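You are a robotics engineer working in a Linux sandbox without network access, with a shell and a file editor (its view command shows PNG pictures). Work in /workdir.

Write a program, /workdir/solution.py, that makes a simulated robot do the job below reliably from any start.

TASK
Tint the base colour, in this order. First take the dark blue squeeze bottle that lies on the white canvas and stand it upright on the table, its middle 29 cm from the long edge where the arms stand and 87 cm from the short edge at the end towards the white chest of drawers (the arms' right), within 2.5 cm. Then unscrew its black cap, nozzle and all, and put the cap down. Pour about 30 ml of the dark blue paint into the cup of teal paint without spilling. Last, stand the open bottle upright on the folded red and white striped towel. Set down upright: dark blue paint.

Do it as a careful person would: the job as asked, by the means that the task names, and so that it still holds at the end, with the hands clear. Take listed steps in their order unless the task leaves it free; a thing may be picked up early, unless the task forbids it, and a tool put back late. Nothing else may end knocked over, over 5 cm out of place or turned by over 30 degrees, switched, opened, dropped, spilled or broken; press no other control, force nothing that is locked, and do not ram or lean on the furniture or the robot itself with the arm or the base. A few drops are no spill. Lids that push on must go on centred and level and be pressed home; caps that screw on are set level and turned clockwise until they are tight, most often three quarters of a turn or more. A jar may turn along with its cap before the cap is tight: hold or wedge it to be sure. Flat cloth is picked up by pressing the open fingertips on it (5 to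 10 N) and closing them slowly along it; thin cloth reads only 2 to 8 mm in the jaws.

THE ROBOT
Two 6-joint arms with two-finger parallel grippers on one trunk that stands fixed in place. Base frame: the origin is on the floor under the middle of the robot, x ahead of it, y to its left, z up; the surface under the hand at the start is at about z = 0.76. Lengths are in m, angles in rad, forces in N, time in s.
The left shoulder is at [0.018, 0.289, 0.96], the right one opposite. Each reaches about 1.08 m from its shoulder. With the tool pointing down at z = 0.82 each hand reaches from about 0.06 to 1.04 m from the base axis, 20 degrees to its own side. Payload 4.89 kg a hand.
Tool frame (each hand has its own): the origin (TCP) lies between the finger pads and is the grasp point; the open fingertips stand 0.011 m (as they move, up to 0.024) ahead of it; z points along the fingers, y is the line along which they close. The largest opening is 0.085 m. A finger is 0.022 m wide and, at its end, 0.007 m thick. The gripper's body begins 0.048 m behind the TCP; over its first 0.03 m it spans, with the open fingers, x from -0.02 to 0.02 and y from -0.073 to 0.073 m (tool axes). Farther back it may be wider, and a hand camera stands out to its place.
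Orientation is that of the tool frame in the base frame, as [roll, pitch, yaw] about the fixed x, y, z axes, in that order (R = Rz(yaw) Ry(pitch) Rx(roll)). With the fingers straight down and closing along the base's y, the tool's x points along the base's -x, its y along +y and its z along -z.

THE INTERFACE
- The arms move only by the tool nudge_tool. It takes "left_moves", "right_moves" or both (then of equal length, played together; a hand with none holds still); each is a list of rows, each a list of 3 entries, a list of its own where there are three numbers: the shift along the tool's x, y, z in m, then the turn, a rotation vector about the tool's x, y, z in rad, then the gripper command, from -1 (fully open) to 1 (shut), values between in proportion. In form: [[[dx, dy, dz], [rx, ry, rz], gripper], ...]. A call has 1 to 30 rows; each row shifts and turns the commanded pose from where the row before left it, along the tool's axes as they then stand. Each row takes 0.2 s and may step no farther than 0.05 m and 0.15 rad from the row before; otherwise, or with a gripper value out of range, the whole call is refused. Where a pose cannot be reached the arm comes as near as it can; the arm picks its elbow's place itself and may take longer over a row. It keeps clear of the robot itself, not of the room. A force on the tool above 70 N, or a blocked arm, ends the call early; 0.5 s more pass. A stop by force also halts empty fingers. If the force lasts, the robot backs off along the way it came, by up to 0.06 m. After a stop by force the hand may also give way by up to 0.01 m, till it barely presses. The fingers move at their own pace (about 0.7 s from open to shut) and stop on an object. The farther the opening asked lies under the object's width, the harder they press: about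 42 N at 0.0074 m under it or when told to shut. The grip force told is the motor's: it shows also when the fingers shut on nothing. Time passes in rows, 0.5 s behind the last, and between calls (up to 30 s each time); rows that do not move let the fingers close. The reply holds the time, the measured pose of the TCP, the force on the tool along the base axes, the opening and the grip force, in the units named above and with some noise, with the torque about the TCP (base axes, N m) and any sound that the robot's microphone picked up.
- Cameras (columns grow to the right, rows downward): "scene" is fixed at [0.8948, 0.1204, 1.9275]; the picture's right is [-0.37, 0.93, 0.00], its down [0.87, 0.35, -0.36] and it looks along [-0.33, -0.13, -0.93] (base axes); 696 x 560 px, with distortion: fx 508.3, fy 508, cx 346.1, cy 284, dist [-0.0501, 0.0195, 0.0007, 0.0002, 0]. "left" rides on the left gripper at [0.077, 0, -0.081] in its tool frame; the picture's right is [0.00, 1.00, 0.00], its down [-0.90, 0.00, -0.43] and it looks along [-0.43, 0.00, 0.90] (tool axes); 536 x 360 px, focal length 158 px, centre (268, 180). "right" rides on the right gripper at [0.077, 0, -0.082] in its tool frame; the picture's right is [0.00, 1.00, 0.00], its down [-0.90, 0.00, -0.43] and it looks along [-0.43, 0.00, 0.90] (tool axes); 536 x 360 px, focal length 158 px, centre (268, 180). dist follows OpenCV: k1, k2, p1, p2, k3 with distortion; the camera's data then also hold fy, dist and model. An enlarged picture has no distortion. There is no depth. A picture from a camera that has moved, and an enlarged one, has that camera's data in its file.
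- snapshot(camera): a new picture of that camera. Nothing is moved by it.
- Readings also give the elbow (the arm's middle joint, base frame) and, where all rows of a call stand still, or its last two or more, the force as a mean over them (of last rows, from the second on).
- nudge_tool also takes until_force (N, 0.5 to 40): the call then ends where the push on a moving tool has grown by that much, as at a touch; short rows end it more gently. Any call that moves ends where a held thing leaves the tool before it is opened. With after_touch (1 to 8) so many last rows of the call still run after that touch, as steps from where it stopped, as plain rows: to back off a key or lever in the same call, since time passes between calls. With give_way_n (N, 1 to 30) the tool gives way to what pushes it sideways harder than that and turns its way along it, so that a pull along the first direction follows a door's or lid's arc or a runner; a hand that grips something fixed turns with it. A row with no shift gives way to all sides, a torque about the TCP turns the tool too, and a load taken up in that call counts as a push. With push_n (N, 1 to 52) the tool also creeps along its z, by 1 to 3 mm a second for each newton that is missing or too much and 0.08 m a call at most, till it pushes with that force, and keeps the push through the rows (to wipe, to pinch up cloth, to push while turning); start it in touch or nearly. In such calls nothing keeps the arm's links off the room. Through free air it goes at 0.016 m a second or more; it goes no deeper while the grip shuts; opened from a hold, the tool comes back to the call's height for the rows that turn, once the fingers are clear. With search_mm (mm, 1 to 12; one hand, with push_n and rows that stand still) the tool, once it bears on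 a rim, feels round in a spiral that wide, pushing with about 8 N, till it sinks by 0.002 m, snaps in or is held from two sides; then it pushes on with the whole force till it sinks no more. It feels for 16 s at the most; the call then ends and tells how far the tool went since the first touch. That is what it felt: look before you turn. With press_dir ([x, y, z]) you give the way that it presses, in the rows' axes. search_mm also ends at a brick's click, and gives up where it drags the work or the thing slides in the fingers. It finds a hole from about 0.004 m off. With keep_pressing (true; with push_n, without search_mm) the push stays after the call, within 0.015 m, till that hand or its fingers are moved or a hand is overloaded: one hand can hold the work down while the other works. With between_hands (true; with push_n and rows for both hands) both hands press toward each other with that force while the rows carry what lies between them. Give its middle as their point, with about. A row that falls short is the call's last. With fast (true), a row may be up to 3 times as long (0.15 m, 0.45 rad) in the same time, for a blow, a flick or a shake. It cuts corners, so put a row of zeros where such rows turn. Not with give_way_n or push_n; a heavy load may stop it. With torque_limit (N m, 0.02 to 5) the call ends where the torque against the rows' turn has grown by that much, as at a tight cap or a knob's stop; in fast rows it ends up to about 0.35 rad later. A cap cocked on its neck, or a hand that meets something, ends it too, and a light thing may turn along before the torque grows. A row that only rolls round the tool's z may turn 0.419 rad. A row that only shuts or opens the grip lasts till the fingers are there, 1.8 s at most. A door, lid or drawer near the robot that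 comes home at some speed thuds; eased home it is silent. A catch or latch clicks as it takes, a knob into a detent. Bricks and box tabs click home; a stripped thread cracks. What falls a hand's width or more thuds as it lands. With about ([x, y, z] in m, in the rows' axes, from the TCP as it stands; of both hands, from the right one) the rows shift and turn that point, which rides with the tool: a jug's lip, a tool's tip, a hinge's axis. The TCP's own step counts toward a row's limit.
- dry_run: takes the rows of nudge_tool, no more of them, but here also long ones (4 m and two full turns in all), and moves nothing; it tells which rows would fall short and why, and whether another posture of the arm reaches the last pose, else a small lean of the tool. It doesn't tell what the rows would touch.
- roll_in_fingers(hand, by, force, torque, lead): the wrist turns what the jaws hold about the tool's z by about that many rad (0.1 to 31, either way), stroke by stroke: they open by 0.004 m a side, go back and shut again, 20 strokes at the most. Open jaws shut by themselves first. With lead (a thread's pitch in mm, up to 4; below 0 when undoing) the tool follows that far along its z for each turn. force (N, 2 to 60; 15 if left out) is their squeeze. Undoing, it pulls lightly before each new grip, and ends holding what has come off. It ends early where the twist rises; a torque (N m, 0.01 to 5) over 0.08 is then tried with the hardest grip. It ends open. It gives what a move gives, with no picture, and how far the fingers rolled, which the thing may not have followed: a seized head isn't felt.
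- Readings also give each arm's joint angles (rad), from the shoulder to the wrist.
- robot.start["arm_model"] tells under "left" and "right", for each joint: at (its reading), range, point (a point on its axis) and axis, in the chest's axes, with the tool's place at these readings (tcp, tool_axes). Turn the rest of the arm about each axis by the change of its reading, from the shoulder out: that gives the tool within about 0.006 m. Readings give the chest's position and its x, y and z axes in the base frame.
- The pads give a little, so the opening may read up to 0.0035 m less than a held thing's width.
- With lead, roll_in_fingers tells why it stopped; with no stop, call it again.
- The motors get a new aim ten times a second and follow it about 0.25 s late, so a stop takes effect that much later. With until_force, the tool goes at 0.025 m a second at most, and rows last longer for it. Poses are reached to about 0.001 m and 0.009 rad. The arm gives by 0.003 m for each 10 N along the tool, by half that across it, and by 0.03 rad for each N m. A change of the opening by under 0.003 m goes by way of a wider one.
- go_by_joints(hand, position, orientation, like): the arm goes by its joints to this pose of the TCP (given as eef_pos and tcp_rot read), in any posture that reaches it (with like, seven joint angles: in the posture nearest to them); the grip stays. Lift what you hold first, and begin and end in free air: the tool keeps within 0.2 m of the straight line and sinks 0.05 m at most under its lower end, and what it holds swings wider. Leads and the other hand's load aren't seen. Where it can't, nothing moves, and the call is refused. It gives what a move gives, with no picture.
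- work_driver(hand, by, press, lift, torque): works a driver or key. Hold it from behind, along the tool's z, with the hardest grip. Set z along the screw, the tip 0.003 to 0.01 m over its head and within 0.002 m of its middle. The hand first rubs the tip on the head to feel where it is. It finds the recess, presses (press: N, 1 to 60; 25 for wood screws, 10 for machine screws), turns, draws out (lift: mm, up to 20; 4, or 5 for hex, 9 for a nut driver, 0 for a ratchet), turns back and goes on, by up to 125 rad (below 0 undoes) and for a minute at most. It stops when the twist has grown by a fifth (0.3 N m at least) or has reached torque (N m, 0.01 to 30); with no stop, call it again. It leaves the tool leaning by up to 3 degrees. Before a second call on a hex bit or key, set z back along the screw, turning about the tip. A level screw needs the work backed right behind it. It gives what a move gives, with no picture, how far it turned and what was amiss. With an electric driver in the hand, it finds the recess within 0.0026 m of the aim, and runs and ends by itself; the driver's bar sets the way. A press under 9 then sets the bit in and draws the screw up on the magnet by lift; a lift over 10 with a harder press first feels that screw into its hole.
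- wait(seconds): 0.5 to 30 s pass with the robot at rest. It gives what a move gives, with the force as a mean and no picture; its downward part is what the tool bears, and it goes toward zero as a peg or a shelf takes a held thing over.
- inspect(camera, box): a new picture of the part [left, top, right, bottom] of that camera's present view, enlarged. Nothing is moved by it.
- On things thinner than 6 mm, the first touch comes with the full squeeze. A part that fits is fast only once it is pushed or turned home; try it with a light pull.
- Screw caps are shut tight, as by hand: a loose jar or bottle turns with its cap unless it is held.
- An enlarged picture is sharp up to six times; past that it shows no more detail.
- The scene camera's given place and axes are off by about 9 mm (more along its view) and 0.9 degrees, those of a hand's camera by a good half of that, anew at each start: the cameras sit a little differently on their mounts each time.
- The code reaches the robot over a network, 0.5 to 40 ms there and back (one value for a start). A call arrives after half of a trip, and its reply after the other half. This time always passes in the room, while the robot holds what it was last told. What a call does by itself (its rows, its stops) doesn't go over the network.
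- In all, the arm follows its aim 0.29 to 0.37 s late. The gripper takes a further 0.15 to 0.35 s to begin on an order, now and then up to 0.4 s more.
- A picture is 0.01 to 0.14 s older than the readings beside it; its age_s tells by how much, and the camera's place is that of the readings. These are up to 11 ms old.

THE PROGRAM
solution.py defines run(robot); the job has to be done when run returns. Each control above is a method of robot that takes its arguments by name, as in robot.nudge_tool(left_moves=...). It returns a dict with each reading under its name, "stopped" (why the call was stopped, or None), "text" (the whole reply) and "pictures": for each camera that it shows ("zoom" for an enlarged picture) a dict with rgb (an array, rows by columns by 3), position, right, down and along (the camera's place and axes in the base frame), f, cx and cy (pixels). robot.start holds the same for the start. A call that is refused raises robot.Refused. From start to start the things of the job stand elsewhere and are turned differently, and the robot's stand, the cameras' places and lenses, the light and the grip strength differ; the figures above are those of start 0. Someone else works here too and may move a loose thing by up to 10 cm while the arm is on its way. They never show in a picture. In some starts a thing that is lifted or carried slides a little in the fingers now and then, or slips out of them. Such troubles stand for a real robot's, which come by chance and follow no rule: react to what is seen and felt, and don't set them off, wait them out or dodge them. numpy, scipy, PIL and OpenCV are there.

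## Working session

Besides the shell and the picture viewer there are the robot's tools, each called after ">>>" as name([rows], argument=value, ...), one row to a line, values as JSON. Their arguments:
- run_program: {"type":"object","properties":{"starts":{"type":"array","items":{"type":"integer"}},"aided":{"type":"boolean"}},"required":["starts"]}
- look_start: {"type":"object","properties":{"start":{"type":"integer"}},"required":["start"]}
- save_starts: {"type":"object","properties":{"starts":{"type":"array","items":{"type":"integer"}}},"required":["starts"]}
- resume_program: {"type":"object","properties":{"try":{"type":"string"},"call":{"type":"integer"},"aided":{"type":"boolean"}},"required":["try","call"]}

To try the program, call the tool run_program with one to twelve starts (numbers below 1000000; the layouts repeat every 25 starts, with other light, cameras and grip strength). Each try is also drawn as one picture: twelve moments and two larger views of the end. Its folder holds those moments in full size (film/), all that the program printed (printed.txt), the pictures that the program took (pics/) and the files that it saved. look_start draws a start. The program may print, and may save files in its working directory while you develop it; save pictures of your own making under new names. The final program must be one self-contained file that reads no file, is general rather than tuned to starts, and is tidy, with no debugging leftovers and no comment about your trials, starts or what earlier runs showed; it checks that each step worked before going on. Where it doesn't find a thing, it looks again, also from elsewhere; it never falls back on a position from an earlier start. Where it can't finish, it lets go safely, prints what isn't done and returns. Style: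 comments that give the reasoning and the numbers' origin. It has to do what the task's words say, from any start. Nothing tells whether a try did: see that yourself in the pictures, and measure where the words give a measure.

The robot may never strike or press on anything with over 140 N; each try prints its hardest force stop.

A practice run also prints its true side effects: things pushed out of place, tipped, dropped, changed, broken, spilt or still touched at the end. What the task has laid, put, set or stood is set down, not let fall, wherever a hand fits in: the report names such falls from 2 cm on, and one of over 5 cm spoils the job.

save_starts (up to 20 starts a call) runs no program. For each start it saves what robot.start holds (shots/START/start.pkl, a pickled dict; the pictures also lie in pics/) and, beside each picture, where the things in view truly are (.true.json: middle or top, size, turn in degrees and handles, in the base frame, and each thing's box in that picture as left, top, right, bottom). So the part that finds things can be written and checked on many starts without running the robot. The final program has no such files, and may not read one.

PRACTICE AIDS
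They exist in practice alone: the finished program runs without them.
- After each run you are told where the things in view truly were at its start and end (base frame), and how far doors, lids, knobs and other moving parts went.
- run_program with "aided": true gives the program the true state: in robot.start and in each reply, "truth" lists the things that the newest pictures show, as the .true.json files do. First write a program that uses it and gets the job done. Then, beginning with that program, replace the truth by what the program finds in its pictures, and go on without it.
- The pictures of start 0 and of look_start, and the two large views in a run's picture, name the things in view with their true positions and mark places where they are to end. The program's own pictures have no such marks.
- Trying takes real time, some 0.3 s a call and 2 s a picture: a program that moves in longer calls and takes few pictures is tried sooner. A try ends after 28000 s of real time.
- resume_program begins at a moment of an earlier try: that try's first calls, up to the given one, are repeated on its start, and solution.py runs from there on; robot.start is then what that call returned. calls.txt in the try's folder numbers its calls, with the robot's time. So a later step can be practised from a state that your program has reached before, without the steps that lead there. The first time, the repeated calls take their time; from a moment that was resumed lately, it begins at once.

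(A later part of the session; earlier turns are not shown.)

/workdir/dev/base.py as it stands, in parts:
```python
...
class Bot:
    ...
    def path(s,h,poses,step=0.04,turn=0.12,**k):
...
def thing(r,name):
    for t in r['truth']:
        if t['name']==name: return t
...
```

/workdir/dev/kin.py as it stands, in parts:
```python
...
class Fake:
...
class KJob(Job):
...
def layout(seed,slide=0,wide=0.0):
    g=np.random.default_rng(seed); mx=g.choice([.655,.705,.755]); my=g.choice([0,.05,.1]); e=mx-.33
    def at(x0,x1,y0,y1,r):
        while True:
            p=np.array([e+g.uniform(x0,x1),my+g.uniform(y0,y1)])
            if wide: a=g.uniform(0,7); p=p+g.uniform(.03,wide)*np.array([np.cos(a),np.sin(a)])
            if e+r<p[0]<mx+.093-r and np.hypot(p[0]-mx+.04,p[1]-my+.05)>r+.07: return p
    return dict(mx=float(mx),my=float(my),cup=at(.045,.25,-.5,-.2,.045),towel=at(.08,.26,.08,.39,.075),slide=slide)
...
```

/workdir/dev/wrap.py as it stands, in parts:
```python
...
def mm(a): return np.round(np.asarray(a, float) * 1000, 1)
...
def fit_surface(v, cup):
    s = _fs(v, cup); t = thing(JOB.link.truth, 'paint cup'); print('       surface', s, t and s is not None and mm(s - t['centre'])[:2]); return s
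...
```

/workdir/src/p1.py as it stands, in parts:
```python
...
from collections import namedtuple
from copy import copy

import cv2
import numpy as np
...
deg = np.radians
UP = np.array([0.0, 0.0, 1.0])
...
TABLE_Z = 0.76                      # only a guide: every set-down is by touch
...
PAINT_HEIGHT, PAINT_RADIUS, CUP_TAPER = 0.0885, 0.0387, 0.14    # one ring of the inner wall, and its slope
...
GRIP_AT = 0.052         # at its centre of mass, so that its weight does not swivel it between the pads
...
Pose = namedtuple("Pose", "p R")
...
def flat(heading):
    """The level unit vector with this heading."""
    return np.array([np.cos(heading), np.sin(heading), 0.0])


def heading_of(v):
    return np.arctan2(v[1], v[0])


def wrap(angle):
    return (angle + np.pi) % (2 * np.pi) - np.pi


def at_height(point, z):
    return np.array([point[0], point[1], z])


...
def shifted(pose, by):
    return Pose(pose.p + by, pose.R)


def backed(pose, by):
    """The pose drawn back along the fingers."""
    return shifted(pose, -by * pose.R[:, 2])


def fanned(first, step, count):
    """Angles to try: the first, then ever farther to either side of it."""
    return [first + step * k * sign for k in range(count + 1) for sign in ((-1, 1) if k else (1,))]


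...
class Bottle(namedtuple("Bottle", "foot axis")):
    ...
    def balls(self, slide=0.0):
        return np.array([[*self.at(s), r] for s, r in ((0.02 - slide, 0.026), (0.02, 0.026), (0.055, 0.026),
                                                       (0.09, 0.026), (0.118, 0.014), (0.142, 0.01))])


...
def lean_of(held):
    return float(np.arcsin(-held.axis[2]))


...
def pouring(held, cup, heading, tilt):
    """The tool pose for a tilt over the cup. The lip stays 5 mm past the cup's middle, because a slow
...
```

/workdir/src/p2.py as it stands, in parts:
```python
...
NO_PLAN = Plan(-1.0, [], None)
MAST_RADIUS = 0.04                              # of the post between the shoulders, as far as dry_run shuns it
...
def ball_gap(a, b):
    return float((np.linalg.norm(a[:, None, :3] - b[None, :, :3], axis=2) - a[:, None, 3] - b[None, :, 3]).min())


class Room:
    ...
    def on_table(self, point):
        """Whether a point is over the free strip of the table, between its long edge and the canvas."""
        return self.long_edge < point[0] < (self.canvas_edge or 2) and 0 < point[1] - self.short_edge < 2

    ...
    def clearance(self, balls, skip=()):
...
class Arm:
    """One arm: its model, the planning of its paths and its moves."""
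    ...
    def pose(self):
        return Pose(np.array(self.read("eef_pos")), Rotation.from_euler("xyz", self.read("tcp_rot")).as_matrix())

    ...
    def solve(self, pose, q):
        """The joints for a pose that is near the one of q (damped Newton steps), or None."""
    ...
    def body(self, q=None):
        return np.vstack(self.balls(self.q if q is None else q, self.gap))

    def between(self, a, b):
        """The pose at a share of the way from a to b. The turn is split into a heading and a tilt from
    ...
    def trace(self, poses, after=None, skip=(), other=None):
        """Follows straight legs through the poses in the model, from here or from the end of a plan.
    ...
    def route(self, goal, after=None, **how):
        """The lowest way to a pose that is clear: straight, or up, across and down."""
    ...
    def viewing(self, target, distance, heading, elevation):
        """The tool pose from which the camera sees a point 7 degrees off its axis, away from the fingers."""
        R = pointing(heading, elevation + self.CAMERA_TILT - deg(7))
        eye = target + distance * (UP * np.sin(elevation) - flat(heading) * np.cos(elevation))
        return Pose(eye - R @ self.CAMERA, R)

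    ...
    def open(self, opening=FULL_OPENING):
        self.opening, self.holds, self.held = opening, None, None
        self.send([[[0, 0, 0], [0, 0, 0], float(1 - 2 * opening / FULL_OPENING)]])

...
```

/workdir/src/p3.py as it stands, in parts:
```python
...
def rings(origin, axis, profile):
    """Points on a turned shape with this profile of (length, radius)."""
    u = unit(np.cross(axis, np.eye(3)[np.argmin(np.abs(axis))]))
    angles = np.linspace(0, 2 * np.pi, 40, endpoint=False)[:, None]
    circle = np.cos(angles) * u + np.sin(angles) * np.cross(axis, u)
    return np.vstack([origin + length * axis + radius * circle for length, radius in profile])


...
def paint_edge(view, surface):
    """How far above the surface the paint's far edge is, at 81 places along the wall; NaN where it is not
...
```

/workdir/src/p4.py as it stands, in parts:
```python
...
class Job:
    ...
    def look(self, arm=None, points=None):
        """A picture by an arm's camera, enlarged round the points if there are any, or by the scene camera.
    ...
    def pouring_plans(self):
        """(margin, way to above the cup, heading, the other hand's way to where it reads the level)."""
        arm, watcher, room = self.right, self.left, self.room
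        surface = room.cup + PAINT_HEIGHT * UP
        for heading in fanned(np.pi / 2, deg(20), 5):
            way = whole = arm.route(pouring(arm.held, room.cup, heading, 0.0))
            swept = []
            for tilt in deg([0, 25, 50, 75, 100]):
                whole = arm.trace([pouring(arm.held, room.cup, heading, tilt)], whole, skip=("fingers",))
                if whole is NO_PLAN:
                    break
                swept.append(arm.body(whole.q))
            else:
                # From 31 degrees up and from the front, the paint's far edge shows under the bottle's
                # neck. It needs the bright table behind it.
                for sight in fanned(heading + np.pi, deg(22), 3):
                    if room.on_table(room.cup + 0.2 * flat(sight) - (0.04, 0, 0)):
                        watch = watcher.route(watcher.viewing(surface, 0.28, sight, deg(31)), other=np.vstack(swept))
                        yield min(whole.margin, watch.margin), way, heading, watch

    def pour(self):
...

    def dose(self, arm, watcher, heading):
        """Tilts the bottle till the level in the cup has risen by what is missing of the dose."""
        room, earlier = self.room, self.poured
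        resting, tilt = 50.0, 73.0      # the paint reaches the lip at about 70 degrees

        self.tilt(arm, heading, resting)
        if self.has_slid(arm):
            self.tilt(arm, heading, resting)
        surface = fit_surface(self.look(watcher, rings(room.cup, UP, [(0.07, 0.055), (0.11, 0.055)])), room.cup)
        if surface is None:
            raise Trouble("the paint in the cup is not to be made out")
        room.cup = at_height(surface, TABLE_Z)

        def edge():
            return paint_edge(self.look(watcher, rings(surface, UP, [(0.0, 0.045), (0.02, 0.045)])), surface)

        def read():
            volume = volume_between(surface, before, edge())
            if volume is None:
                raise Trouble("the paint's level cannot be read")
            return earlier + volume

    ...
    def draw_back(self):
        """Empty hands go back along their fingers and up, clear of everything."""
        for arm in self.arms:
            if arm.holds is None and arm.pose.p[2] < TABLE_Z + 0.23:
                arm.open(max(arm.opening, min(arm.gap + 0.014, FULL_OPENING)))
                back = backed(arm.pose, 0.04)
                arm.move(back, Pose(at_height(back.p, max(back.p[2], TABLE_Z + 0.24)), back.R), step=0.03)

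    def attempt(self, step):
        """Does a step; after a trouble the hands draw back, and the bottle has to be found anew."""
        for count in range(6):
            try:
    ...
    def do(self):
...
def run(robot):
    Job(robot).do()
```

```bash
cd /workdir; cat dev/wrap.py dev/tap.py dev/mk.sh; cat dev/kin.py
```

```text
# ---- dev wrapper
import traceback, os
def mm(a): return np.round(np.asarray(a, float) * 1000, 1)
class DevLink(Link):
    n = 0; truth = None; where = ''
    def call(self, control, **k):
        r = Link.call(self, control, **k); self.n += 1
        if r.get('truth') is not None and control == 'inspect': self.truth = r['truth']
        if r.get('stopped') and 'as much as was asked' not in r['stopped']: print('     stop#%d' % self.n, control, r['stopped'][:150])
        if r.get('truth') is not None:
            try: self.watch(r['truth'], control)
            except Exception as e: print('watch', repr(e))
        if 'heard' in r.get('text', '') or 'sound' in r.get('text', ''):
            print('     sound#%d' % self.n, [l for l in r['text'].split('\n') if 'sound' in l or 'heard' in l])
        return r
    seen = {}
    def watch(self, truth, control):
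        for t in truth:
            if 'centre' not in t or 'nozzle' in t['name'] or ('cap' in t['name'] and (JOB.capped or 'dark' not in t['name'])): continue
            c = np.array(t['centre']); key = t['name']; extra = t.get('tilt', 0)
            if key == 'dark blue paint bottle':
                for a in (JOB.left, JOB.right):
                    if a.held and a.holds:
                        b = a.held.in_base(a.pose); c = a.pose.R.T @ (c - b.at(0.061)); key = 'HOLD ' + a.name; extra = round(t['tilt'] - np.degrees(b.tilt)); self.seen.setdefault(key, (0 * c, 0)); self.seen.pop(t['name'], None)
                    else: self.seen.pop('HOLD ' + a.name, None)
            if key in self.seen and (np.linalg.norm(c - self.seen[key][0]) > 0.004 or abs(extra - self.seen[key][1]) > 3):
                print('   !! #%d %s t %.1f' % (self.n, control, self.readings['t']), key, mm(self.seen[key][0]), '->', mm(c), 'tilt', extra, 'yaw', t.get('yaw'), 'gaps', JOB.left.gap, JOB.right.gap); self.seen[key] = (c, extra)
            self.seen.setdefault(key, (c, extra))
def traced(name):
    f = getattr(Job, name)
    def g(self, *a, **k):
        print('%6.1f #%d %s' % (self.link.readings['t'], self.link.n, name), *[x.name for x in a if isinstance(x, Arm)], *[x for x in a if isinstance(x, str)]); t = time.time(); c = time.process_time()
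        r = f(self, *a, **k)
        if name in ('survey','stand_on_mark','unscrew','put_cap_down','pour','stand_on_towel'): print('       done', name, 'real %.0f cpu %.1f' % (time.time() - t, time.process_time() - c))
        return r
    setattr(Job, name, g)
for n in ('survey','stand_on_mark','unscrew','put_cap_down','pour','stand_on_towel','take','regrip','stand','find_bottle','recover','locate','dose'): traced(n)
_look = Job.look
def look(self, arm=None, points=None):
    v = _look(self, arm, points); who = [f.name for f in traceback.extract_stack()[:-1] if f.name not in ('g', 'look_past_bottle', '<lambda>')][-2:]
    if KEEP:
        w = copy(v); w.rgb = cv2.imencode('.png', v.rgb.astype(np.uint8))[1]; w.robot = cv2.imencode('.png', np.clip(v.robot * 1000, 0, 65535).astype(np.uint16))[1]
        pickle.dump(dict(view=w.__dict__, who=who, arm=arm and arm.name, truth=self.link.truth, room=dict(self.room.__dict__, bottle=self.room.bottle and tuple(self.room.bottle)), capped=self.capped,
                         read={k: x for k, x in self.link.readings.items() if k not in ('pictures', 'arm_model')}, held={a.name: a.held and tuple(a.held) for a in (self.left, self.right)}), open('v%03d.pkl' % self.link.n, 'wb'))
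    if who[-1] == 'check_hold' and AIDED:
        t = thing(self.link.truth, 'dark blue paint bottle')
        if t:
            b = arm.held.in_base(arm.pose); print('       hold#%d: true-believed in tool' % self.link.n, mm(arm.pose.R.T @ (np.array(t['centre']) - b.at(0.061))), 'tilt', t['tilt'], round(np.degrees(b.tilt), 1), 'gap', arm.gap)
    return v
Job.look = look
_confirm = Job.confirm
def confirm(self, arm, guesses, reach=0.012):
    b = _confirm(self, arm, guesses, reach); t = thing(self.link.truth, 'dark blue paint bottle')
    print('       confirm#%d' % self.link.n, b and (b.at(.061).round(4), 'up' if b.stands else round(np.degrees(heading_of(b.axis)), 1), self.crowded), FITS, 'err', t and b and mm(b.at(.061) - t['centre']), t and (t['centre'], t['yaw'] + 90, t['tilt'])); FITS.clear()
    return b
Job.confirm = confirm
FITS = []; _fit = fit_resting
def fit_resting(*a, **k):
    r = _fit(*a, **k); FITS.append((round(float(r[1]), 2), round(float(r[2]), 2))); return r
_glance = Job.glance
def glance(self, name, arm=None):
    was = getattr(self.room, name); r = _glance(self, name, arm); now = getattr(self.room, name); t = thing(self.link.truth, {'cup': 'paint cup', 'towel': 'folded tea towel'}[name])
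    if not r or was is not now or (t and apart(now, t['centre']) > 0.015): print('       glance#%d' % self.link.n, name, arm and arm.name, r, now, 'err', t and now is not None and mm(now - t['centre'])[:2])
    return r
Job.glance = glance
_vol = volume_between
def volume_between(s, b, n):
    v = _vol(s, b, n); a = JOB.right; print('       level#%d t %.1f tilt %.1f' % (JOB.link.n, JOB.link.readings['t'], np.degrees(a.held.in_base(a.pose).tilt)), v and round(v, 1), np.isfinite(n - b).sum()); return v
_fs = fit_surface
def fit_surface(v, cup):
    s = _fs(v, cup); t = thing(JOB.link.truth, 'paint cup'); print('       surface', s, t and s is not None and mm(s - t['centre'])[:2]); return s
if DRY:
    def dose(self, arm, heading, read_edge, surface):
        f = lambda *ts: arm.move(*(pouring(arm.held, self.room.cup, heading, deg(t)) for t in ts), ease=False, step=0.015, turn=0.12)
        f(0, 15, 30); e = read_edge(); print('       dry heading', np.degrees(heading), np.isfinite(e).sum(), np.nanmedian(e) * 1000, np.nanstd(e) * 1000); f(15, 0)
    Job.dose = dose
def run(robot):
    global JOB, AIDED, Link
    tolog(); AIDED = 'truth' in robot.start
    JOB = Job(robot); JOB.link.__class__ = DevLink
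    try: JOB.do()
    except Exception: traceback.print_exc(file=sys.stdout); sys.__stdout__.write('EXCEPTION in log\n')
    r = JOB.room; m = thing(robot.start.get('truth'), 'table middle')
    print('mark', r.mark, m and r.mark is not None and mm(r.mark[:2] - np.array(m['top'][:2]) + (0.04, 0.05)), 't', JOB.link.readings['t'])


# ---- dev taps
import sys, pickle, time
np.set_printoptions(precision=4, suppress=True, linewidth=170)
def tolog(): sys.stdout = open('log.txt', 'w', buffering=1)
def thing(truth, name):
    for t in truth or []:
        if t['name'] == name: return t
def true_bottle(truth):
    t = thing(truth, 'dark blue paint bottle')
    if t is None: return None
    if t['tilt'] < 45: a = UP
    else: a = flat(deg(t['yaw'] + 90))
    return Bottle(np.array(t['centre']) - 0.061 * a, a)
#!/bin/bash
# mk.sh dry|wet|final
cd /workdir
if [ "$1" = final ]; then cat src/p1.py src/p2.py src/p3.py src/p4.py > solution.py
else (cat src/p1.py src/p2.py src/p3.py src/p4.py dev/tap.py; echo "KEEP=True; DRY=$([ $1 = dry ] && echo True || echo False)"; cat dev/wrap.py $2) > solution.py; fi
python3 -c "import solution" && rm -rf __pycache__
# kinematic stand-in for the robot: tests the planner and the job's logic on made-up layouts
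import sys,pickle,time,traceback,io,contextlib
for p in('p1','p2','p3','p4'): exec(open(f'/workdir/src/{p}.py').read())
np.set_printoptions(precision=3,suppress=True,linewidth=160)
START=pickle.load(open('/workdir/runs/016_start6/data.pkl','rb'))[1]
class Fake:
    class Refused(Exception): pass
    def __init__(s): s.start=dict(START); s.r=dict(START); s.job=None; s.rows=0
    def wait(s,seconds): return dict(s.r)
    def roll_in_fingers(s,hand,**k): s.r[hand+'_finger_gap']=0.0235; return dict(s.r)
    def nudge_tool(s,left_moves=None,right_moves=None,**o):
        arm=s.job.left if left_moves else s.job.right; rows=left_moves or right_moves; pose,q=arm.pose,arm.q; stopped=None; n=arm.name
        assert len(rows)<=30
        for d,t,g in rows:
            assert np.linalg.norm(d)<=0.05 and np.linalg.norm(t)<=0.15,(d,t)
            pose=Pose(pose.p+pose.R@d,pose.R@rotation(t)); q2=arm.solve(pose,q); s.rows+=1
            if q2 is None or (q2<arm.limits[:,0]-.12).any() or (q2>arm.limits[:,1]+.03).any(): print('!! unreachable',n,pose.p,q2); break
            q=q2
            if o.get('until_force')==2.5:
                if arm.held:
                    b=arm.held.in_base(pose); low=b.foot[2]-RADIUS*np.sin(b.tilt)<=(s.job.room.support(b.at(GRIP_AT)) or TABLE_Z)
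                else: low=pose.p[2]<TABLE_Z+0.026
                if low: stopped='touch'; break
        J=list(s.r[n+'_joint angles'])
        for i,v in zip(arm.JOINTS,q): J[i]=v
        gap=(1-g)/2*FULL_OPENING if g<1 else (0.0235 if pose.p[2]>TABLE_Z+0.12 and n=='left' and s.job.right.held and not arm.holds else arm.holds or 0.0435)
        s.r.update({n+'_eef_pos':pose.p,n+'_tcp_rot':Rotation.from_matrix(pose.R).as_euler('xyz'),n+'_joint angles':J,n+'_finger_gap':gap,n+'_grasp_force':40*(g==1),'stopped':stopped,'t':s.r['t']+0.5+0.2*len(rows)})
        return dict(s.r)
class KJob(Job):
    def survey(s):
        L=s.L; r=s.room; r.long_edge=L['mx']-0.327; r.short_edge=L['my']-0.917; r.mark=np.array([r.long_edge+.29,r.short_edge+.87,.76])
        r.cup=np.array([*L['cup'],.76]); r.towel=np.array([*L['towel'],.76])
        s.overlook(s.right,r.cup,0.42,elevations=(85,65,50)); s.overlook(s.left,r.towel,0.42,elevations=(85,65,50)); s.park(s.left)
        s.overlook(s.right,r.mark+(0.2,-0.05,0),0.43,elevations=(88,70,55,45)); r.canvas_edge=L['mx']+0.093
        s.true=L.get('bottle') or Bottle(np.array([L['mx']+0.11,L['my']-0.089,.8698]),flat(deg(-2))); s.first=not L.get('bottle')
    def glance(s,*a): return True
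    def find_bottle(s,arm): s.room.bottle=s.true; s.crowded=1 if s.first and s.true.foot[2]>0.86 else 0
    def confirm(s,arm,g,reach=0): s.true=s.room.bottle=g[0]; return g[0]
    def has_slid(s,arm):
        if s.rng.random()<s.L.get('slide',0):
            h=arm.held; ax=rotation([0,deg(s.rng.uniform(-12,12)),0])@h.axis; up=arm.bottle.stands
            if -h.foot@h.axis<0.07: arm.held=Bottle(h.at(GRIP_AT)+arm.pose.R.T@(-UP)*(s.rng.uniform(.005,.025) if up else .005)-GRIP_AT*ax,ax); return True
        return False
    def dose(s,arm,watcher,heading):
        s.info=(round(np.degrees(heading)),round(np.degrees(wrap(heading_of(watcher.pose.R[:,2])-heading-np.pi))))
        for t in (50,73,88,50): s.tilt(arm,heading,t)
        s.poured=30
def trial(L,seed=0):
    f=Fake(); j=KJob(f); f.job=j; j.L=L; j.rng=np.random.default_rng(seed); j.info=None; out=io.StringIO(); t=time.process_time()
    with contextlib.redirect_stdout(out):
        try: j.do()
        except Exception: traceback.print_exc(file=sys.stdout)
    return L,out.getvalue(),j.info,round(f.r['t']),round(time.process_time()-t,1)
def layout(seed,slide=0,wide=0.0):
    g=np.random.default_rng(seed); mx=g.choice([.655,.705,.755]); my=g.choice([0,.05,.1]); e=mx-.33
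    def at(x0,x1,y0,y1,r):
        while True:
            p=np.array([e+g.uniform(x0,x1),my+g.uniform(y0,y1)])
            if wide: a=g.uniform(0,7); p=p+g.uniform(.03,wide)*np.array([np.cos(a),np.sin(a)])
            if e+r<p[0]<mx+.093-r and np.hypot(p[0]-mx+.04,p[1]-my+.05)>r+.07: return p
    return dict(mx=float(mx),my=float(my),cup=at(.045,.25,-.5,-.2,.045),towel=at(.08,.26,.08,.39,.075),slide=slide)
def one(a): return trial(layout(*a),a[0])
if __name__=='__main__':
    from multiprocessing import Pool
    import collections
    n,slide,wide=int(sys.argv[1]),float(sys.argv[2]),float(sys.argv[3])
    R=Pool().map(one,[(i,slide,wide) for i in range(n)],1); bad=0
    for i,(L,o,info,t,c) in enumerate(R):
        if not o.startswith('Done') or o.count('\n')>1:
            bad+=1
            if bad<=12: print(i,L['mx'],L['my'],L['cup'],L['towel'],info,t,c,list(dict.fromkeys(o.strip().split('\n')))[-4:])
    print('bad',bad,'of',n,'stopped',sum('Done' not in r[1] for r in R),'sim',np.percentile([r[3] for r in R],[50,100]),'cpu',np.percentile([r[4] for r in R],[50,100]),collections.Counter(r[2] for r in R).most_common(12))
```

```bash
cd /workdir; cat > dev/k1.py <<'EOF'
import sys; sys.path.insert(0,'/workdir/dev')
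import kin; from kin import *
L=layout(25); print(L)
def pp(self):
    arm, watcher, room = self.right, self.left, self.room
    surface = room.cup + PAINT_HEIGHT * UP
    print('room',room.long_edge,room.canvas_edge,room.cup, arm.pose.p, arm.q)
    for heading in deg(np.arange(-60,241,15)):
        way = whole = arm.route(pouring(arm.held, room.cup, heading, 0.0)); swept=[]; out=[round(way.margin,3)]
        for tilt in deg([0, 25, 50, 75, 100]):
            whole = arm.trace([pouring(arm.held, room.cup, heading, tilt)], whole, skip=("fingers",)); out.append(round(whole.margin,3))
            if whole is NO_PLAN: break
            swept.append(arm.body(whole.q))
        else:
            for sight in fanned(heading + np.pi, deg(22), 4):
                watch = watcher.route(watcher.viewing(surface, 0.28, sight, deg(31)), other=np.vstack(swept))
                out.append((round(np.degrees(wrap(sight))),bool(room.on_table(room.cup + 0.2 * flat(sight) - (0.04, 0, 0))),round(watch.margin,3)))
        print(round(np.degrees(heading)),out)
    raise SystemExit
KJob.pouring_plans=pp
f=Fake(); j=KJob(f); f.job=j; j.L=L; j.rng=np.random.default_rng(0); j.do()
EOF
OMP_NUM_THREADS=1 python3 dev/k1.py
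```

```text
{'mx': 0.705, 'my': 0.0, 'cup': array([ 0.42 , -0.435]), 'towel': array([0.521, 0.081]), 'slide': 0}
room 0.37799999999999995 0.7979999999999999 [ 0.42  -0.435  0.76 ] [ 0.668 -0.053  0.858] [ 0.039  0.707  1.782  2.555  0.525 -1.494]
-60 [0.026, 0.026, 0.026, 0.026, 0.026, 0.026, (120, False, -1.0), (98, False, -1.0), (142, False, -1.0), (76, True, -1.0), (164, False, -1.0), (54, True, -1.0), (-174, False, -1.0), (32, True, -1.0), (-152, False, -1.0)]
-45 [-1.0, -1.0]
-30 [-1.0, -1.0]
-15 [-1.0, -1.0]
0 [-1.0, -1.0]
15 [-1.0, -1.0]
30 [np.float64(0.012), np.float64(0.012), -1.0]
45 [0.026, 0.026, 0.026, 0.026, 0.026, 0.026, (-135, False, -1.0), (-157, False, -1.0), (-113, False, 0.008), (-179, False, -1.0), (-91, False, -1.0), (159, False, -1.0), (-69, True, -1.0), (137, False, -1.0), (-47, True, -1.0)]
60 [0.026, 0.026, 0.026, 0.026, 0.026, 0.026, (-120, False, -1.0), (-142, False, -1.0), (-98, False, -1.0), (-164, False, -1.0), (-76, True, -1.0), (174, False, -1.0), (-54, True, -1.0), (152, False, -1.0), (-32, True, -1.0)]
75 [0.026, 0.026, 0.026, 0.026, 0.026, 0.026, (-105, False, -1.0), (-127, False, 0.008), (-83, True, -1.0), (-149, False, -1.0), (-61, True, -1.0), (-171, False, -1.0), (-39, True, -1.0), (167, False, -1.0), (-17, True, -1.0)]
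90 [0.026, 0.026, 0.026, 0.026, 0.026, 0.026, (-90, True, -1.0), (-112, False, 0.008), (-68, True, -1.0), (-134, False, 0.029), (-46, True, -1.0), (-156, False, -1.0), (-24, True, -1.0), (-178, False, -1.0), (-2, True, -1.0)]
105 [0.026, 0.026, 0.026, 0.026, 0.026, 0.026, (-75, True, -1.0), (-97, False, -1.0), (-53, True, -1.0), (-119, False, 0.029), (-31, True, -1.0), (-141, False, np.float64(0.01)), (-9, True, -1.0), (-163, False, -1.0), (13, True, -1.0)]
120 [np.float64(0.021), np.float64(0.021), np.float64(0.021), np.float64(0.021), np.float64(0.021), np.float64(0.021), (-60, True, -1.0), (-82, True, -1.0), (-38, True, -1.0), (-104, False, 0.021), (-16, True, -1.0), (-126, False, 0.022), (6, True, -1.0), (-148, False, -1.0), (28, True, -1.0)]
135 [-1.0, -1.0]
150 [-1.0, -1.0]
165 [-1.0, -1.0]
180 [np.float64(0.009), np.float64(0.009), np.float64(0.009), np.float64(0.009), np.float64(0.009), np.float64(0.009), (0, True, -1.0), (-22, True, -1.0), (22, True, -1.0), (-44, True, -1.0), (44, True, -1.0), (-66, True, -1.0), (66, True, -1.0), (-88, True, 0.014), (88, True, -1.0)]
195 [0.026, 0.026, 0.026, 0.026, 0.026, np.float64(0.013), (15, True, -1.0), (-7, True, -1.0), (37, True, -1.0), (-29, True, -1.0), (59, True, -1.0), (-51, True, -1.0), (81, True, -1.0), (-73, True, 0.014), (103, False, -1.0)]
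210 [0.026, 0.026, 0.026, 0.026, 0.026, np.float64(0.022), (30, True, -1.0), (8, True, -1.0), (52, True, -1.0), (-14, True, -1.0), (74, True, -1.0), (-36, True, -1.0), (96, False, -1.0), (-58, True, -1.0), (118, False, -1.0)]
225 [0.026, 0.026, 0.026, 0.026, 0.026, 0.026, (45, True, -1.0), (23, True, -1.0), (67, True, -1.0), (1, True, -1.0), (89, True, -1.0), (-21, True, -1.0), (111, False, -1.0), (-43, True, -1.0), (133, False, -1.0)]
240 [0.026, 0.026, 0.026, 0.026, 0.026, 0.026, (60, True, -1.0), (38, True, -1.0), (82, True, -1.0), (16, True, -1.0), (104, False, -1.0), (-6, True, -1.0), (126, False, -1.0), (-28, True, -1.0), (148, False, -1.0)]
```

```bash
cd /workdir; cat > dev/k2.py <<'EOF'
import sys; sys.path.insert(0,'/workdir/dev')
import kin; from kin import *
seed=int(sys.argv[1]); L=layout(seed,*map(float,sys.argv[2:4])); print(L)
_m=Arm.move
def move(self,*poses,**k):
    who=[f.name for f in traceback.extract_stack()[:-1]][-3:]
    r=_m(self,*poses,**k); print(self.name,who,[ (p.p.round(3).tolist(), round(np.degrees(heading_of(p.R[:,1]))-90)) for p in poses][-3:],'q',self.q); return r
Arm.move=move
f=Fake(); j=KJob(f); f.job=j; j.L=L; j.rng=np.random.default_rng(seed); print(j.right.limits); j.do()
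EOF
OMP_NUM_THREADS=1 python3 dev/k2.py 43 0 0 | tail -32 | cut -c1-260
```

```text
left ['do', 'attempt', 'unscrew'] [([0.668, 0.003, 0.934], -14)] q [0.418 0.639 1.256 1.895 1.571 0.171]
left ['do', 'attempt', 'put_cap_down'] [([0.698, 0.133, 0.934], -14), ([0.698, 0.133, 0.811], -14)] q [ 0.23   0.694  1.516  2.21   1.571 -0.017]
left ['attempt', 'put_cap_down', 'lower'] [([0.698, 0.133, 0.771], -14)] q [ 0.23   0.733  1.528  2.261  1.571 -0.017]
left ['do', 'attempt', 'put_cap_down'] [([0.698, 0.133, 0.904], -14)] q [ 0.23   0.58   1.437  2.017  1.571 -0.017]
left ['pour', 'park', 'overlook'] [([0.486, 0.354, 1.143], -75)] q [-0.367 -0.26   1.821  1.524  1.232 -1.682]
right ['attempt', 'pour', 'lift'] [([0.668, -0.003, 0.858], 90)] q [ 0.119  0.756  1.73   2.689  0.536 -1.337]
right ['do', 'attempt', 'pour'] [([0.668, -0.003, 1.014], 90), ([0.42, -0.449, 1.014], 30), ([0.42, -0.449, 0.984], 30)] q [-1.285 -0.725  2.647  1.534  0.571 -2.023]
left ['do', 'attempt', 'pour'] [([0.416, -0.316, 0.981], -84)] q [ 0.84   0.6    1.514  2.72   1.18  -0.502]
right ['pour', 'dose', 'tilt'] [([0.397, -0.462, 0.976], 30), ([0.388, -0.468, 0.967], 30), ([0.381, -0.472, 0.943], 30)] q [-0.724 -0.478  2.474  2.052  1.406 -1.243]
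right ['pour', 'dose', 'tilt'] [([0.376, -0.474, 0.925], 30), ([0.374, -0.475, 0.915], 30)] q [-0.456 -0.219  2.358  2.011  1.759 -0.967]
right ['pour', 'dose', 'tilt'] [([0.374, -0.476, 0.914], 30), ([0.375, -0.475, 0.914], 30)] q [-0.325 -0.058  2.236  1.84   1.931 -0.786]
right ['pour', 'dose', 'tilt'] [([0.374, -0.476, 0.915], 30), ([0.376, -0.474, 0.923], 30), ([0.381, -0.472, 0.943], 30)] q [-0.724 -0.478  2.474  2.052  1.405 -1.243]
right ['attempt', 'pour', 'tilt'] [([0.397, -0.462, 0.976], 30), ([0.408, -0.456, 0.982], 30), ([0.42, -0.449, 0.984], 30)] q [-1.285 -0.725  2.647  1.534  0.571 -2.023]
left ['attempt', 'stand_on_towel', 'overlook'] [([0.545, 0.509, 1.064], -70)] q [-0.625 -0.035  1.819  1.688  1.243 -1.862]
right ['attempt', 'stand_on_towel', 'set_down'] [([0.592, 0.284, 0.876], -225)] q [ 0.532  1.185  0.601  1.375  0.577 -2.05 ]
right ['stand_on_towel', 'set_down', 'lower'] [([0.592, 0.284, 0.818], -225)] q [ 0.532  1.229  0.625  1.443  0.577 -2.05 ]
right ['attempt', 'stand_on_towel', 'set_down'] [([0.635, 0.241, 0.867], -225)] q [ 0.465  1.239  0.491  1.23   0.606 -2.157]
Done; about 30 ml were poured.
!! unreachable right [0.66  0.216 0.972] None
Trouble: the right arm fell short of its aim.
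!! unreachable right [0.66  0.216 0.972] None
!! unreachable right [0.666 0.21  0.977] None
Trouble: the right arm fell short of its aim.
!! unreachable right [0.666 0.21  0.977] None
!! unreachable right [0.672 0.204 0.982] None
Trouble: the right arm fell short of its aim.
!! unreachable right [0.672 0.204 0.982] None
!! unreachable right [0.678 0.198 0.987] None
Trouble: the right arm fell short of its aim.
!! unreachable right [0.678 0.198 0.987] None
!! unreachable right [0.684 0.192 0.992] None
Trouble: the right arm fell short of its aim.
```

```bash
cd /workdir; cat > dev/k1.py <<'EOF'
import sys; sys.path.insert(0,'/workdir/dev')
import kin; from kin import *
L=layout(25); print(L)
def why(self,goal,other):
    pose,q=self.pose,self.q
    at,length,angle=self.between(pose,goal); count=int(np.ceil(max(length/0.035,angle/0.2,1))); worst=None
    for k in range(1,count+1):
        q=self.solve(at(k/count),q)
        if q is None: return 'IK',k/count
        upper,lower,fingers=self.balls(q,0.085); moving=np.vstack([lower,fingers]); whole=np.vstack([upper,moving])
        m=np.array([0.2*(q-self.limits[:,0]).min(),0.2*(self.limits[:,1]-q).min(),0.2*(np.sin(q[4])-.3),self.room.clearance(moving[2:]),(np.hypot(whole[:,0],whole[:,1])-whole[:,3]).min()-MAST_RADIUS,ball_gap(lower[12:],upper)-.015,ball_gap(whole,other)-.025])
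        worst=m if worst is None else np.minimum(worst,m)
    d=np.linalg.norm(whole[:,None,:3]-other[None,:,:3],axis=2)-whole[:,None,3]-other[None,:,3]; i,j=np.unravel_index(d.argmin(),d.shape)
    return worst,m,q,whole[i],other[j],j%len(whole),j//len(whole)
def pp(self):
    arm, watcher, room = self.right, self.left, self.room
    surface = room.cup + PAINT_HEIGHT * UP
    print(watcher.limits.T)
    for heading in deg([90,60]):
        way = whole = arm.route(pouring(arm.held, room.cup, heading, 0.0)); swept=[]
        for tilt in deg([0, 25, 50, 75, 100]):
            whole = arm.trace([pouring(arm.held, room.cup, heading, tilt)], whole, skip=("fingers",)); swept.append(arm.body(whole.q)); print(whole.q)
        for sight in deg([-112,-90,-68]):
          for el in (31,42):
            print(round(np.degrees(heading)),round(np.degrees(sight)),el,*why(watcher,watcher.viewing(surface, 0.28, sight, deg(el)),np.vstack(swept)))
    raise SystemExit
KJob.pouring_plans=pp
f=Fake(); j=KJob(f); f.job=j; j.L=L; j.rng=np.random.default_rng(0); j.do()
EOF
OMP_NUM_THREADS=1 python3 dev/k1.py
```

```text
{'mx': 0.705, 'my': 0.0, 'cup': array([ 0.42 , -0.435]), 'towel': array([0.521, 0.081]), 'slide': 0}
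[[-2.967 -1.658  0.15  -1.152 -2.967 -3.054]
 [ 2.967  1.955  2.78   4.765  2.967  3.054]]
[-0.894  0.027  2.077  1.17   0.998 -2.76 ]
[-0.821 -0.146  2.139  1.519  1.17  -2.49 ]
[-0.666 -0.222  2.277  1.947  1.434 -2.244]
[-0.423 -0.175  2.407  2.343  1.809 -2.007]
[-0.145 -0.04   2.449  2.529  2.26  -1.759]
90 -112 31 [0.215 0.179 0.098 0.12  0.115 0.241 0.008] [0.215 0.248 0.098 0.12  0.115 0.26  0.008] [ 0.721  0.716  1.227  2.22   0.911 -1.138] [ 0.481 -0.283  1.087  0.027] [ 0.42  -0.364  1.073  0.043] 22 4
90 -112 42 [ 0.171  0.184  0.119  0.128  0.096  0.245 -0.026] [ 0.171  0.239  0.119  0.128  0.096  0.26  -0.026] [ 0.802  0.762  1.004  1.992  1.104 -1.099] [ 0.463 -0.328  1.114  0.027] [ 0.42  -0.364  1.073  0.043] 22 4
90 -90 31 [ 0.273  0.165  0.119  0.126  0.096  0.232 -0.004] [ 0.273  0.253  0.119  0.126  0.096  0.26  -0.004] [ 0.806  0.593  1.513  2.659  1.104 -0.63 ] [ 0.362 -0.255  1.04   0.022] [ 0.322 -0.323  1.093  0.052] 18 4
90 -90 42 [ 0.222  0.177  0.127  0.131  0.08   0.24  -0.045] [ 0.222  0.263  0.13   0.131  0.08   0.26  -0.045] [ 0.87   0.641  1.258  2.308  1.247 -0.633] [ 0.362 -0.295  1.071  0.022] [ 0.322 -0.323  1.093  0.052] 18 4
90 -68 31 [ 0.278  0.152  0.124  0.12   0.073  0.222 -0.049] [ 0.291  0.235  0.138  0.12   0.073  0.26  -0.049] [ 0.955  0.559  1.605  2.858  1.421 -0.177] [ 0.359 -0.283  1.087  0.027] [ 0.322 -0.323  1.093  0.052] 18 4
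90 -68 42 [ 0.238  0.168  0.128  0.128  0.062  0.234 -0.075] [ 0.238  0.27   0.139  0.128  0.062  0.26  -0.075] [ 0.977  0.607  1.34   2.452  1.468 -0.183] [ 0.314 -0.327  1.071  0.022] [ 0.322 -0.323  1.093  0.052] 18 4
[-1.113 -0.282  2.369  1.321  0.767 -2.5  ]
[-0.982 -0.409  2.362  1.652  1.031 -2.114]
[-0.731 -0.372  2.394  1.986  1.4   -1.782]
[-0.423 -0.205  2.387  2.155  1.831 -1.467]
[-0.16  -0.01   2.275  1.976  2.215 -1.11 ]
60 -112 31 [0.215 0.179 0.098 0.12  0.115 0.241 0.   ] [0.215 0.248 0.098 0.12  0.115 0.26  0.   ] [ 0.721  0.716  1.227  2.22   0.911 -1.138] [ 0.481 -0.283  1.087  0.027] [ 0.455 -0.374  1.073  0.043] 22 4
60 -112 42 [ 0.171  0.184  0.119  0.128  0.096  0.245 -0.034] [ 0.171  0.239  0.119  0.128  0.096  0.26  -0.034] [ 0.802  0.762  1.004  1.992  1.104 -1.099] [ 0.463 -0.328  1.114  0.027] [ 0.455 -0.374  1.073  0.043] 22 4
60 -90 31 [ 0.273  0.165  0.119  0.126  0.096  0.232 -0.012] [ 0.273  0.253  0.119  0.126  0.096  0.26  -0.012] [ 0.806  0.593  1.513  2.659  1.104 -0.63 ] [ 0.42  -0.271  1.087  0.027] [ 0.374 -0.335  1.134  0.052] 18 4
60 -90 42 [ 0.222  0.177  0.127  0.131  0.08   0.24  -0.052] [ 0.222  0.263  0.13   0.131  0.08   0.26  -0.052] [ 0.87   0.641  1.258  2.308  1.247 -0.633] [ 0.42  -0.32   1.114  0.027] [ 0.374 -0.335  1.134  0.052] 18 4
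60 -68 31 [ 0.278  0.152  0.124  0.12   0.073  0.222 -0.032] [ 0.291  0.235  0.138  0.12   0.073  0.26  -0.032] [ 0.955  0.559  1.605  2.858  1.421 -0.177] [ 0.359 -0.283  1.087  0.027] [ 0.374 -0.335  1.134  0.052] 18 4
60 -68 42 [ 0.238  0.168  0.128  0.128  0.062  0.234 -0.082] [ 0.238  0.27   0.139  0.128  0.062  0.26  -0.082] [ 0.977  0.607  1.34   2.452  1.468 -0.183] [ 0.377 -0.328  1.114  0.027] [ 0.374 -0.335  1.134  0.052] 18 4
```

```bash
cd /workdir; python3 - <<'EOF'
s=open('src/p4.py').read()
s=s.replace("""                for sight in fanned(heading + np.pi, deg(22), 3):
                    if room.on_table(room.cup + 0.2 * flat(sight) - (0.04, 0, 0)):
                        watch = watcher.route(watcher.viewing(surface, 0.28, sight, deg(31)), other=np.vstack(swept))
                        yield min(whole.margin, watch.margin), way, heading, watch
""","""                for distance, sight in product((0.28, 0.35), fanned(heading + np.pi, deg(22), 3)):
                    if room.on_table(room.cup + 0.2 * flat(sight) - (0.03, 0, 0)):
                        view = watcher.viewing(surface, distance, sight, deg(31))
                        watch = watcher.route(view, other=np.vstack(swept))
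                        yield min(whole.margin, watch.margin), way, heading, watch
""")
s=s.replace("""                back = backed(arm.pose, 0.04)
                arm.move(back, Pose(at_height(back.p, max(back.p[2], TABLE_Z + 0.24)), back.R), step=0.03)
""","""                back = backed(arm.pose, 0.04)
                up = Pose(at_height(back.p, max(back.p[2], TABLE_Z + 0.24)), back.R)
                if arm.q[2] < 0.9:          # a nearly stretched arm can only rise if it also draws in
                    up = shifted(up, 0.08 * flat(heading_of(arm.base - up.p)))
                arm.move(back, up, step=0.03)
""")
open('src/p4.py','w').write(s)
s=open('src/p1.py').read()
s=s.replace("from copy import copy\n","from copy import copy\nfrom itertools import product\n")
open('src/p1.py','w').write(s)

s=open('dev/wrap.py').read()
s=s.replace("'take','regrip','stand','find_bottle','recover','locate','dose'","'take','put_aside','set_down','find_bottle','draw_back','locate','dose'")
s=s.replace("if 'centre' not in t or 'nozzle' in t['name'] or ('cap' in t['name'] and (JOB.capped or 'dark' not in t['name'])): continue",
 "if 'centre' not in t or 'nozzle' in t['name'] or 'stand cup' in t['name'] or ('cap' in t['name'] and (JOB.capped or JOB.room.cap is None or 'dark' not in t['name'])): continue")
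a=s.index("    if who[-1] == 'check_hold'"); b=s.index("    return v\nJob.look")
s=s[:a]+s[b:]
s=s.replace("_confirm = Job.confirm","""_slid = Job.has_slid
def has_slid(self, arm):
    r = _slid(self, arm); t = thing(self.link.truth, 'dark blue paint bottle'); b = arm.bottle
    e = t and arm.pose.R.T @ (np.array(t['centre']) - b.at(0.061))
    if r or (t and (np.linalg.norm(e) > 0.004 or abs(t['tilt'] - np.degrees(b.tilt)) > 3)):
        print('       hold#%d slid' % self.link.n, r, mm(arm.held.at(GRIP_AT)), round(np.degrees(lean_of(arm.held)), 1), 'true-believed', t and mm(e), 'tilt', t and t['tilt'], round(np.degrees(b.tilt), 1), 'gap', arm.gap)
    return r
Job.has_slid = has_slid
_confirm = Job.confirm""")
a=s.index("if DRY:"); b=s.index("def run(robot):")
s=s[:a]+"""if DRY:
    def dose(self, arm, watcher, heading):
        self.tilt(arm, heading, 30); self.has_slid(arm)
        surface = fit_surface(self.look(watcher, rings(self.room.cup, UP, [(0.07, 0.055), (0.11, 0.055)])), self.room.cup)
        e = paint_edge(self.look(watcher, rings(surface, UP, [(0.0, 0.045), (0.02, 0.045)])), surface)
        print('       dry heading', np.degrees(heading), np.isfinite(e).sum(), np.nanmedian(e) * 1000, np.nanstd(e) * 1000); self.poured = 30.0
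        self.room.cup = at_height(surface, TABLE_Z)
    Job.dose = dose
"""+s[b:]
open('dev/wrap.py','w').write(s)
EOF
dev/mk.sh wet; (OMP_NUM_THREADS=1 python3 dev/kin.py 60 0 0; OMP_NUM_THREADS=1 python3 dev/kin.py 60 0.3 0.1) 2>&1 | cut -c1-420
```

```text
bad 0 of 60 stopped 0 sim [132. 140.] cpu [1.6 2.9] [((90, 0), 49), ((90, -44), 6), ((90, -22), 3), ((70, 22), 1), ((110, -22), 1)]
4 0.755 0.1 [ 0.636 -0.068] [0.604 0.514] None 65 2.9 ['!! unreachable right [0.655 0.128 0.881] None', '!! unreachable right [0.659 0.129 0.89 ] None', '!! unreachable right [0.664 0.131 0.899] None', 'The hands are not clear, because the right arm fell short of its aim.']
17 0.755 0.1 [ 0.515 -0.346] [0.752 0.456] (90, 0) 571 17.2 ['Trouble: the bottle does not end on the towel.', 'Stopped, because the bottle does not end on the towel. Not done: stand the bottle on the towel.']
18 0.755 0.05 [ 0.699 -0.312] [0.567 0.28 ] None 93 32.0 ['Trouble: the right hand cannot set the bottle down.', 'Stopped, because the right hand cannot set the bottle down. Not done: pour the paint, stand the bottle on the towel.', 'The hands are not clear, because the right hand cannot set the bottle down.']
41 0.705 0.1 [ 0.656 -0.405] [0.492 0.291] None 96 91.2 ['Trouble: the right hand cannot set the bottle down.', 'Stopped, because the right hand cannot set the bottle down. Not done: pour the paint, stand the bottle on the towel.', 'The hands are not clear, because the right hand cannot set the bottle down.']
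53 0.755 0.0 [ 0.654 -0.391] [0.638 0.235] None 97 97.6 ['Trouble: the right hand cannot set the bottle down.', 'Stopped, because the right hand cannot set the bottle down. Not done: pour the paint, stand the bottle on the towel.', 'The hands are not clear, because the right hand cannot set the bottle down.']
58 0.705 0.0 [ 0.61  -0.338] [0.518 0.23 ] None 93 37.5 ['Trouble: the right hand cannot set the bottle down.', 'Stopped, because the right hand cannot set the bottle down. Not done: pour the paint, stand the bottle on the towel.', 'The hands are not clear, because the right hand cannot set the bottle down.']
bad 6 of 60 stopped 6 sim [134. 571.] cpu [ 1.85 97.6 ] [((90, 0), 36), ((90, -44), 11), (None, 5), ((90, -22), 4), ((70, 22), 1), ((30, 44), 1), ((110, -22), 1), ((30, 66), 1)]
```

>>> run_program(starts=[0,6], aided=true)

```text
start 0: the program ran to its end; ended at 295 s after 173 calls; force stops 0; side effects: spilled 80 ml or g; something was spilt; picture: runs/019_start0/film.png
truly, at the start (base frame, m): dark blue paint bottle middle [0.926, -0.041, 0.87], turned -92.0 degrees; table middle top [0.755, 0.05, 0.76], turned -90.0 degrees; paint cup middle [0.553, -0.346, 0.816], turned -87.0 degrees; folded tea towel middle [0.65, 0.181, 0.768], turned -136.0 degrees
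truly, at the end (base frame, m): dark blue paint bottle middle [0.653, 0.011, 0.782], turned 0.0 degrees; table middle top [0.755, 0.05, 0.76], turned -90.0 degrees; paint cup middle [0.553, -0.346, 0.816], turned -87.0 degrees; folded tea towel middle [0.65, 0.181, 0.768], turned -136.0 degrees; green paint bottle middle [0.923, 0.009, 0.87], turned -91.0 degrees; cream paint bottle middle [0.924, 0.053, 0.87], turned -91.0 degrees; gold paint bottle middle [0.923, 0.097, 0.87], turned -91.0 degrees; green paint bottle cap middle [0.98, 0.008, 0.87], turned -91.0 degrees; green paint bottle nozzle middle [0.998, 0.007, 0.87], turned to 0.0 degrees (shut 0.0, open 180.0); cream paint bottle cap middle [0.981, 0.052, 0.87], turned -91.0 degrees; teal paint bottle middle [0.924, 0.142, 0.87], turned -91.0 degrees; cream paint bottle nozzle middle [1.0, 0.052, 0.87], turned to 0.0 degrees (shut 0.0, open 180.0); gold paint bottle cap middle [0.98, 0.096, 0.87], turned -91.0 degrees; canvas middle [1.0, 0.05, 0.83], turned -90.0 degrees; gold paint bottle nozzle middle [0.998, 0.096, 0.87], turned to 0.0 degrees (shut 0.0, open 180.0); teal paint bottle cap middle [0.981, 0.141, 0.87], turned -91.0 degrees
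truly, parts that move: white paint scale tare button slides from 0 (shut) to 2 (open) mm: -0 at the start, -0 to -0 on the way, -0 at the end; teal paint bottle nozzle turns from 0 (shut) to 180 (open) degrees: 0 at the start, 0 to 0 on the way, 0 at the end; gold paint bottle nozzle turns from 0 (shut) to 180 (open) degrees: -0 at the start, -0 to -0 on the way, 0 at the end; cream paint bottle nozzle turns from 0 (shut) to 180 (open) degrees: 0 at the start, 0 to 0 on the way, 0 at the end; green paint bottle nozzle turns from 0 (shut) to 180 (open) degrees: 0 at the start, 0 to 0 on the way, 0 at the end; dark blue paint bottle nozzle turns from 0 (shut) to 180 (open) degrees: 0 at the start, 0 to 0 on the way, 0 at the end

start 6: the program ran to its end; ended at 201 s after 130 calls; force stops 0; side effects: none; picture: runs/019_start6/film.png
truly, at the start (base frame, m): dark blue paint bottle middle [0.876, -0.091, 0.87], turned -92.0 degrees; table middle top [0.705, 0.0, 0.76], turned -90.0 degrees; paint cup middle [0.424, -0.395, 0.816], turned 27.0 degrees; folded tea towel middle [0.455, 0.09, 0.768], turned -11.0 degrees
truly, at the end (base frame, m): dark blue paint bottle middle [0.455, 0.084, 0.837], turned -12.0 degrees; table middle top [0.705, 0.0, 0.76], turned -90.0 degrees; paint cup middle [0.424, -0.395, 0.816], turned 27.0 degrees; folded tea towel middle [0.455, 0.09, 0.768], turned -11.0 degrees; dark blue paint bottle nozzle middle [0.7, 0.087, 0.785], turned to 0.0 degrees (shut 0.0, open 180.0); dark blue paint bottle cap middle [0.7, 0.087, 0.767], turned -20.0 degrees; green paint bottle middle [0.873, -0.041, 0.87], turned -91.0 degrees; cream paint bottle middle [0.874, 0.003, 0.87], turned -91.0 degrees; gold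 paint bottle middle [0.873, 0.047, 0.87], turned -91.0 degrees; teal paint bottle middle [0.874, 0.092, 0.87], turned -91.0 degrees
truly, parts that move: white paint scale tare button slides from 0 (shut) to 2 (open) mm: -0 at the start, -0 to -0 on the way, -0 at the end; dark blue paint bottle nozzle turns from 0 (shut) to 180 (open) degrees: 0 at the start, 0 to 0 on the way, 0 at the end; green paint bottle nozzle turns from 0 (shut) to 180 (open) degrees: 0 at the start, 0 to 0 on the way, 0 at the end; cream paint bottle nozzle turns from 0 (shut) to 180 (open) degrees: 0 at the start, 0 to 0 on the way, 0 at the end; gold paint bottle nozzle turns from 0 (shut) to 180 (open) degrees: -0 at the start, -0 to -0 on the way, 0 at the end; teal paint bottle nozzle turns from 0 (shut) to 180 (open) degrees: 0 at the start, 0 to 0 on the way, 0 at the end
```

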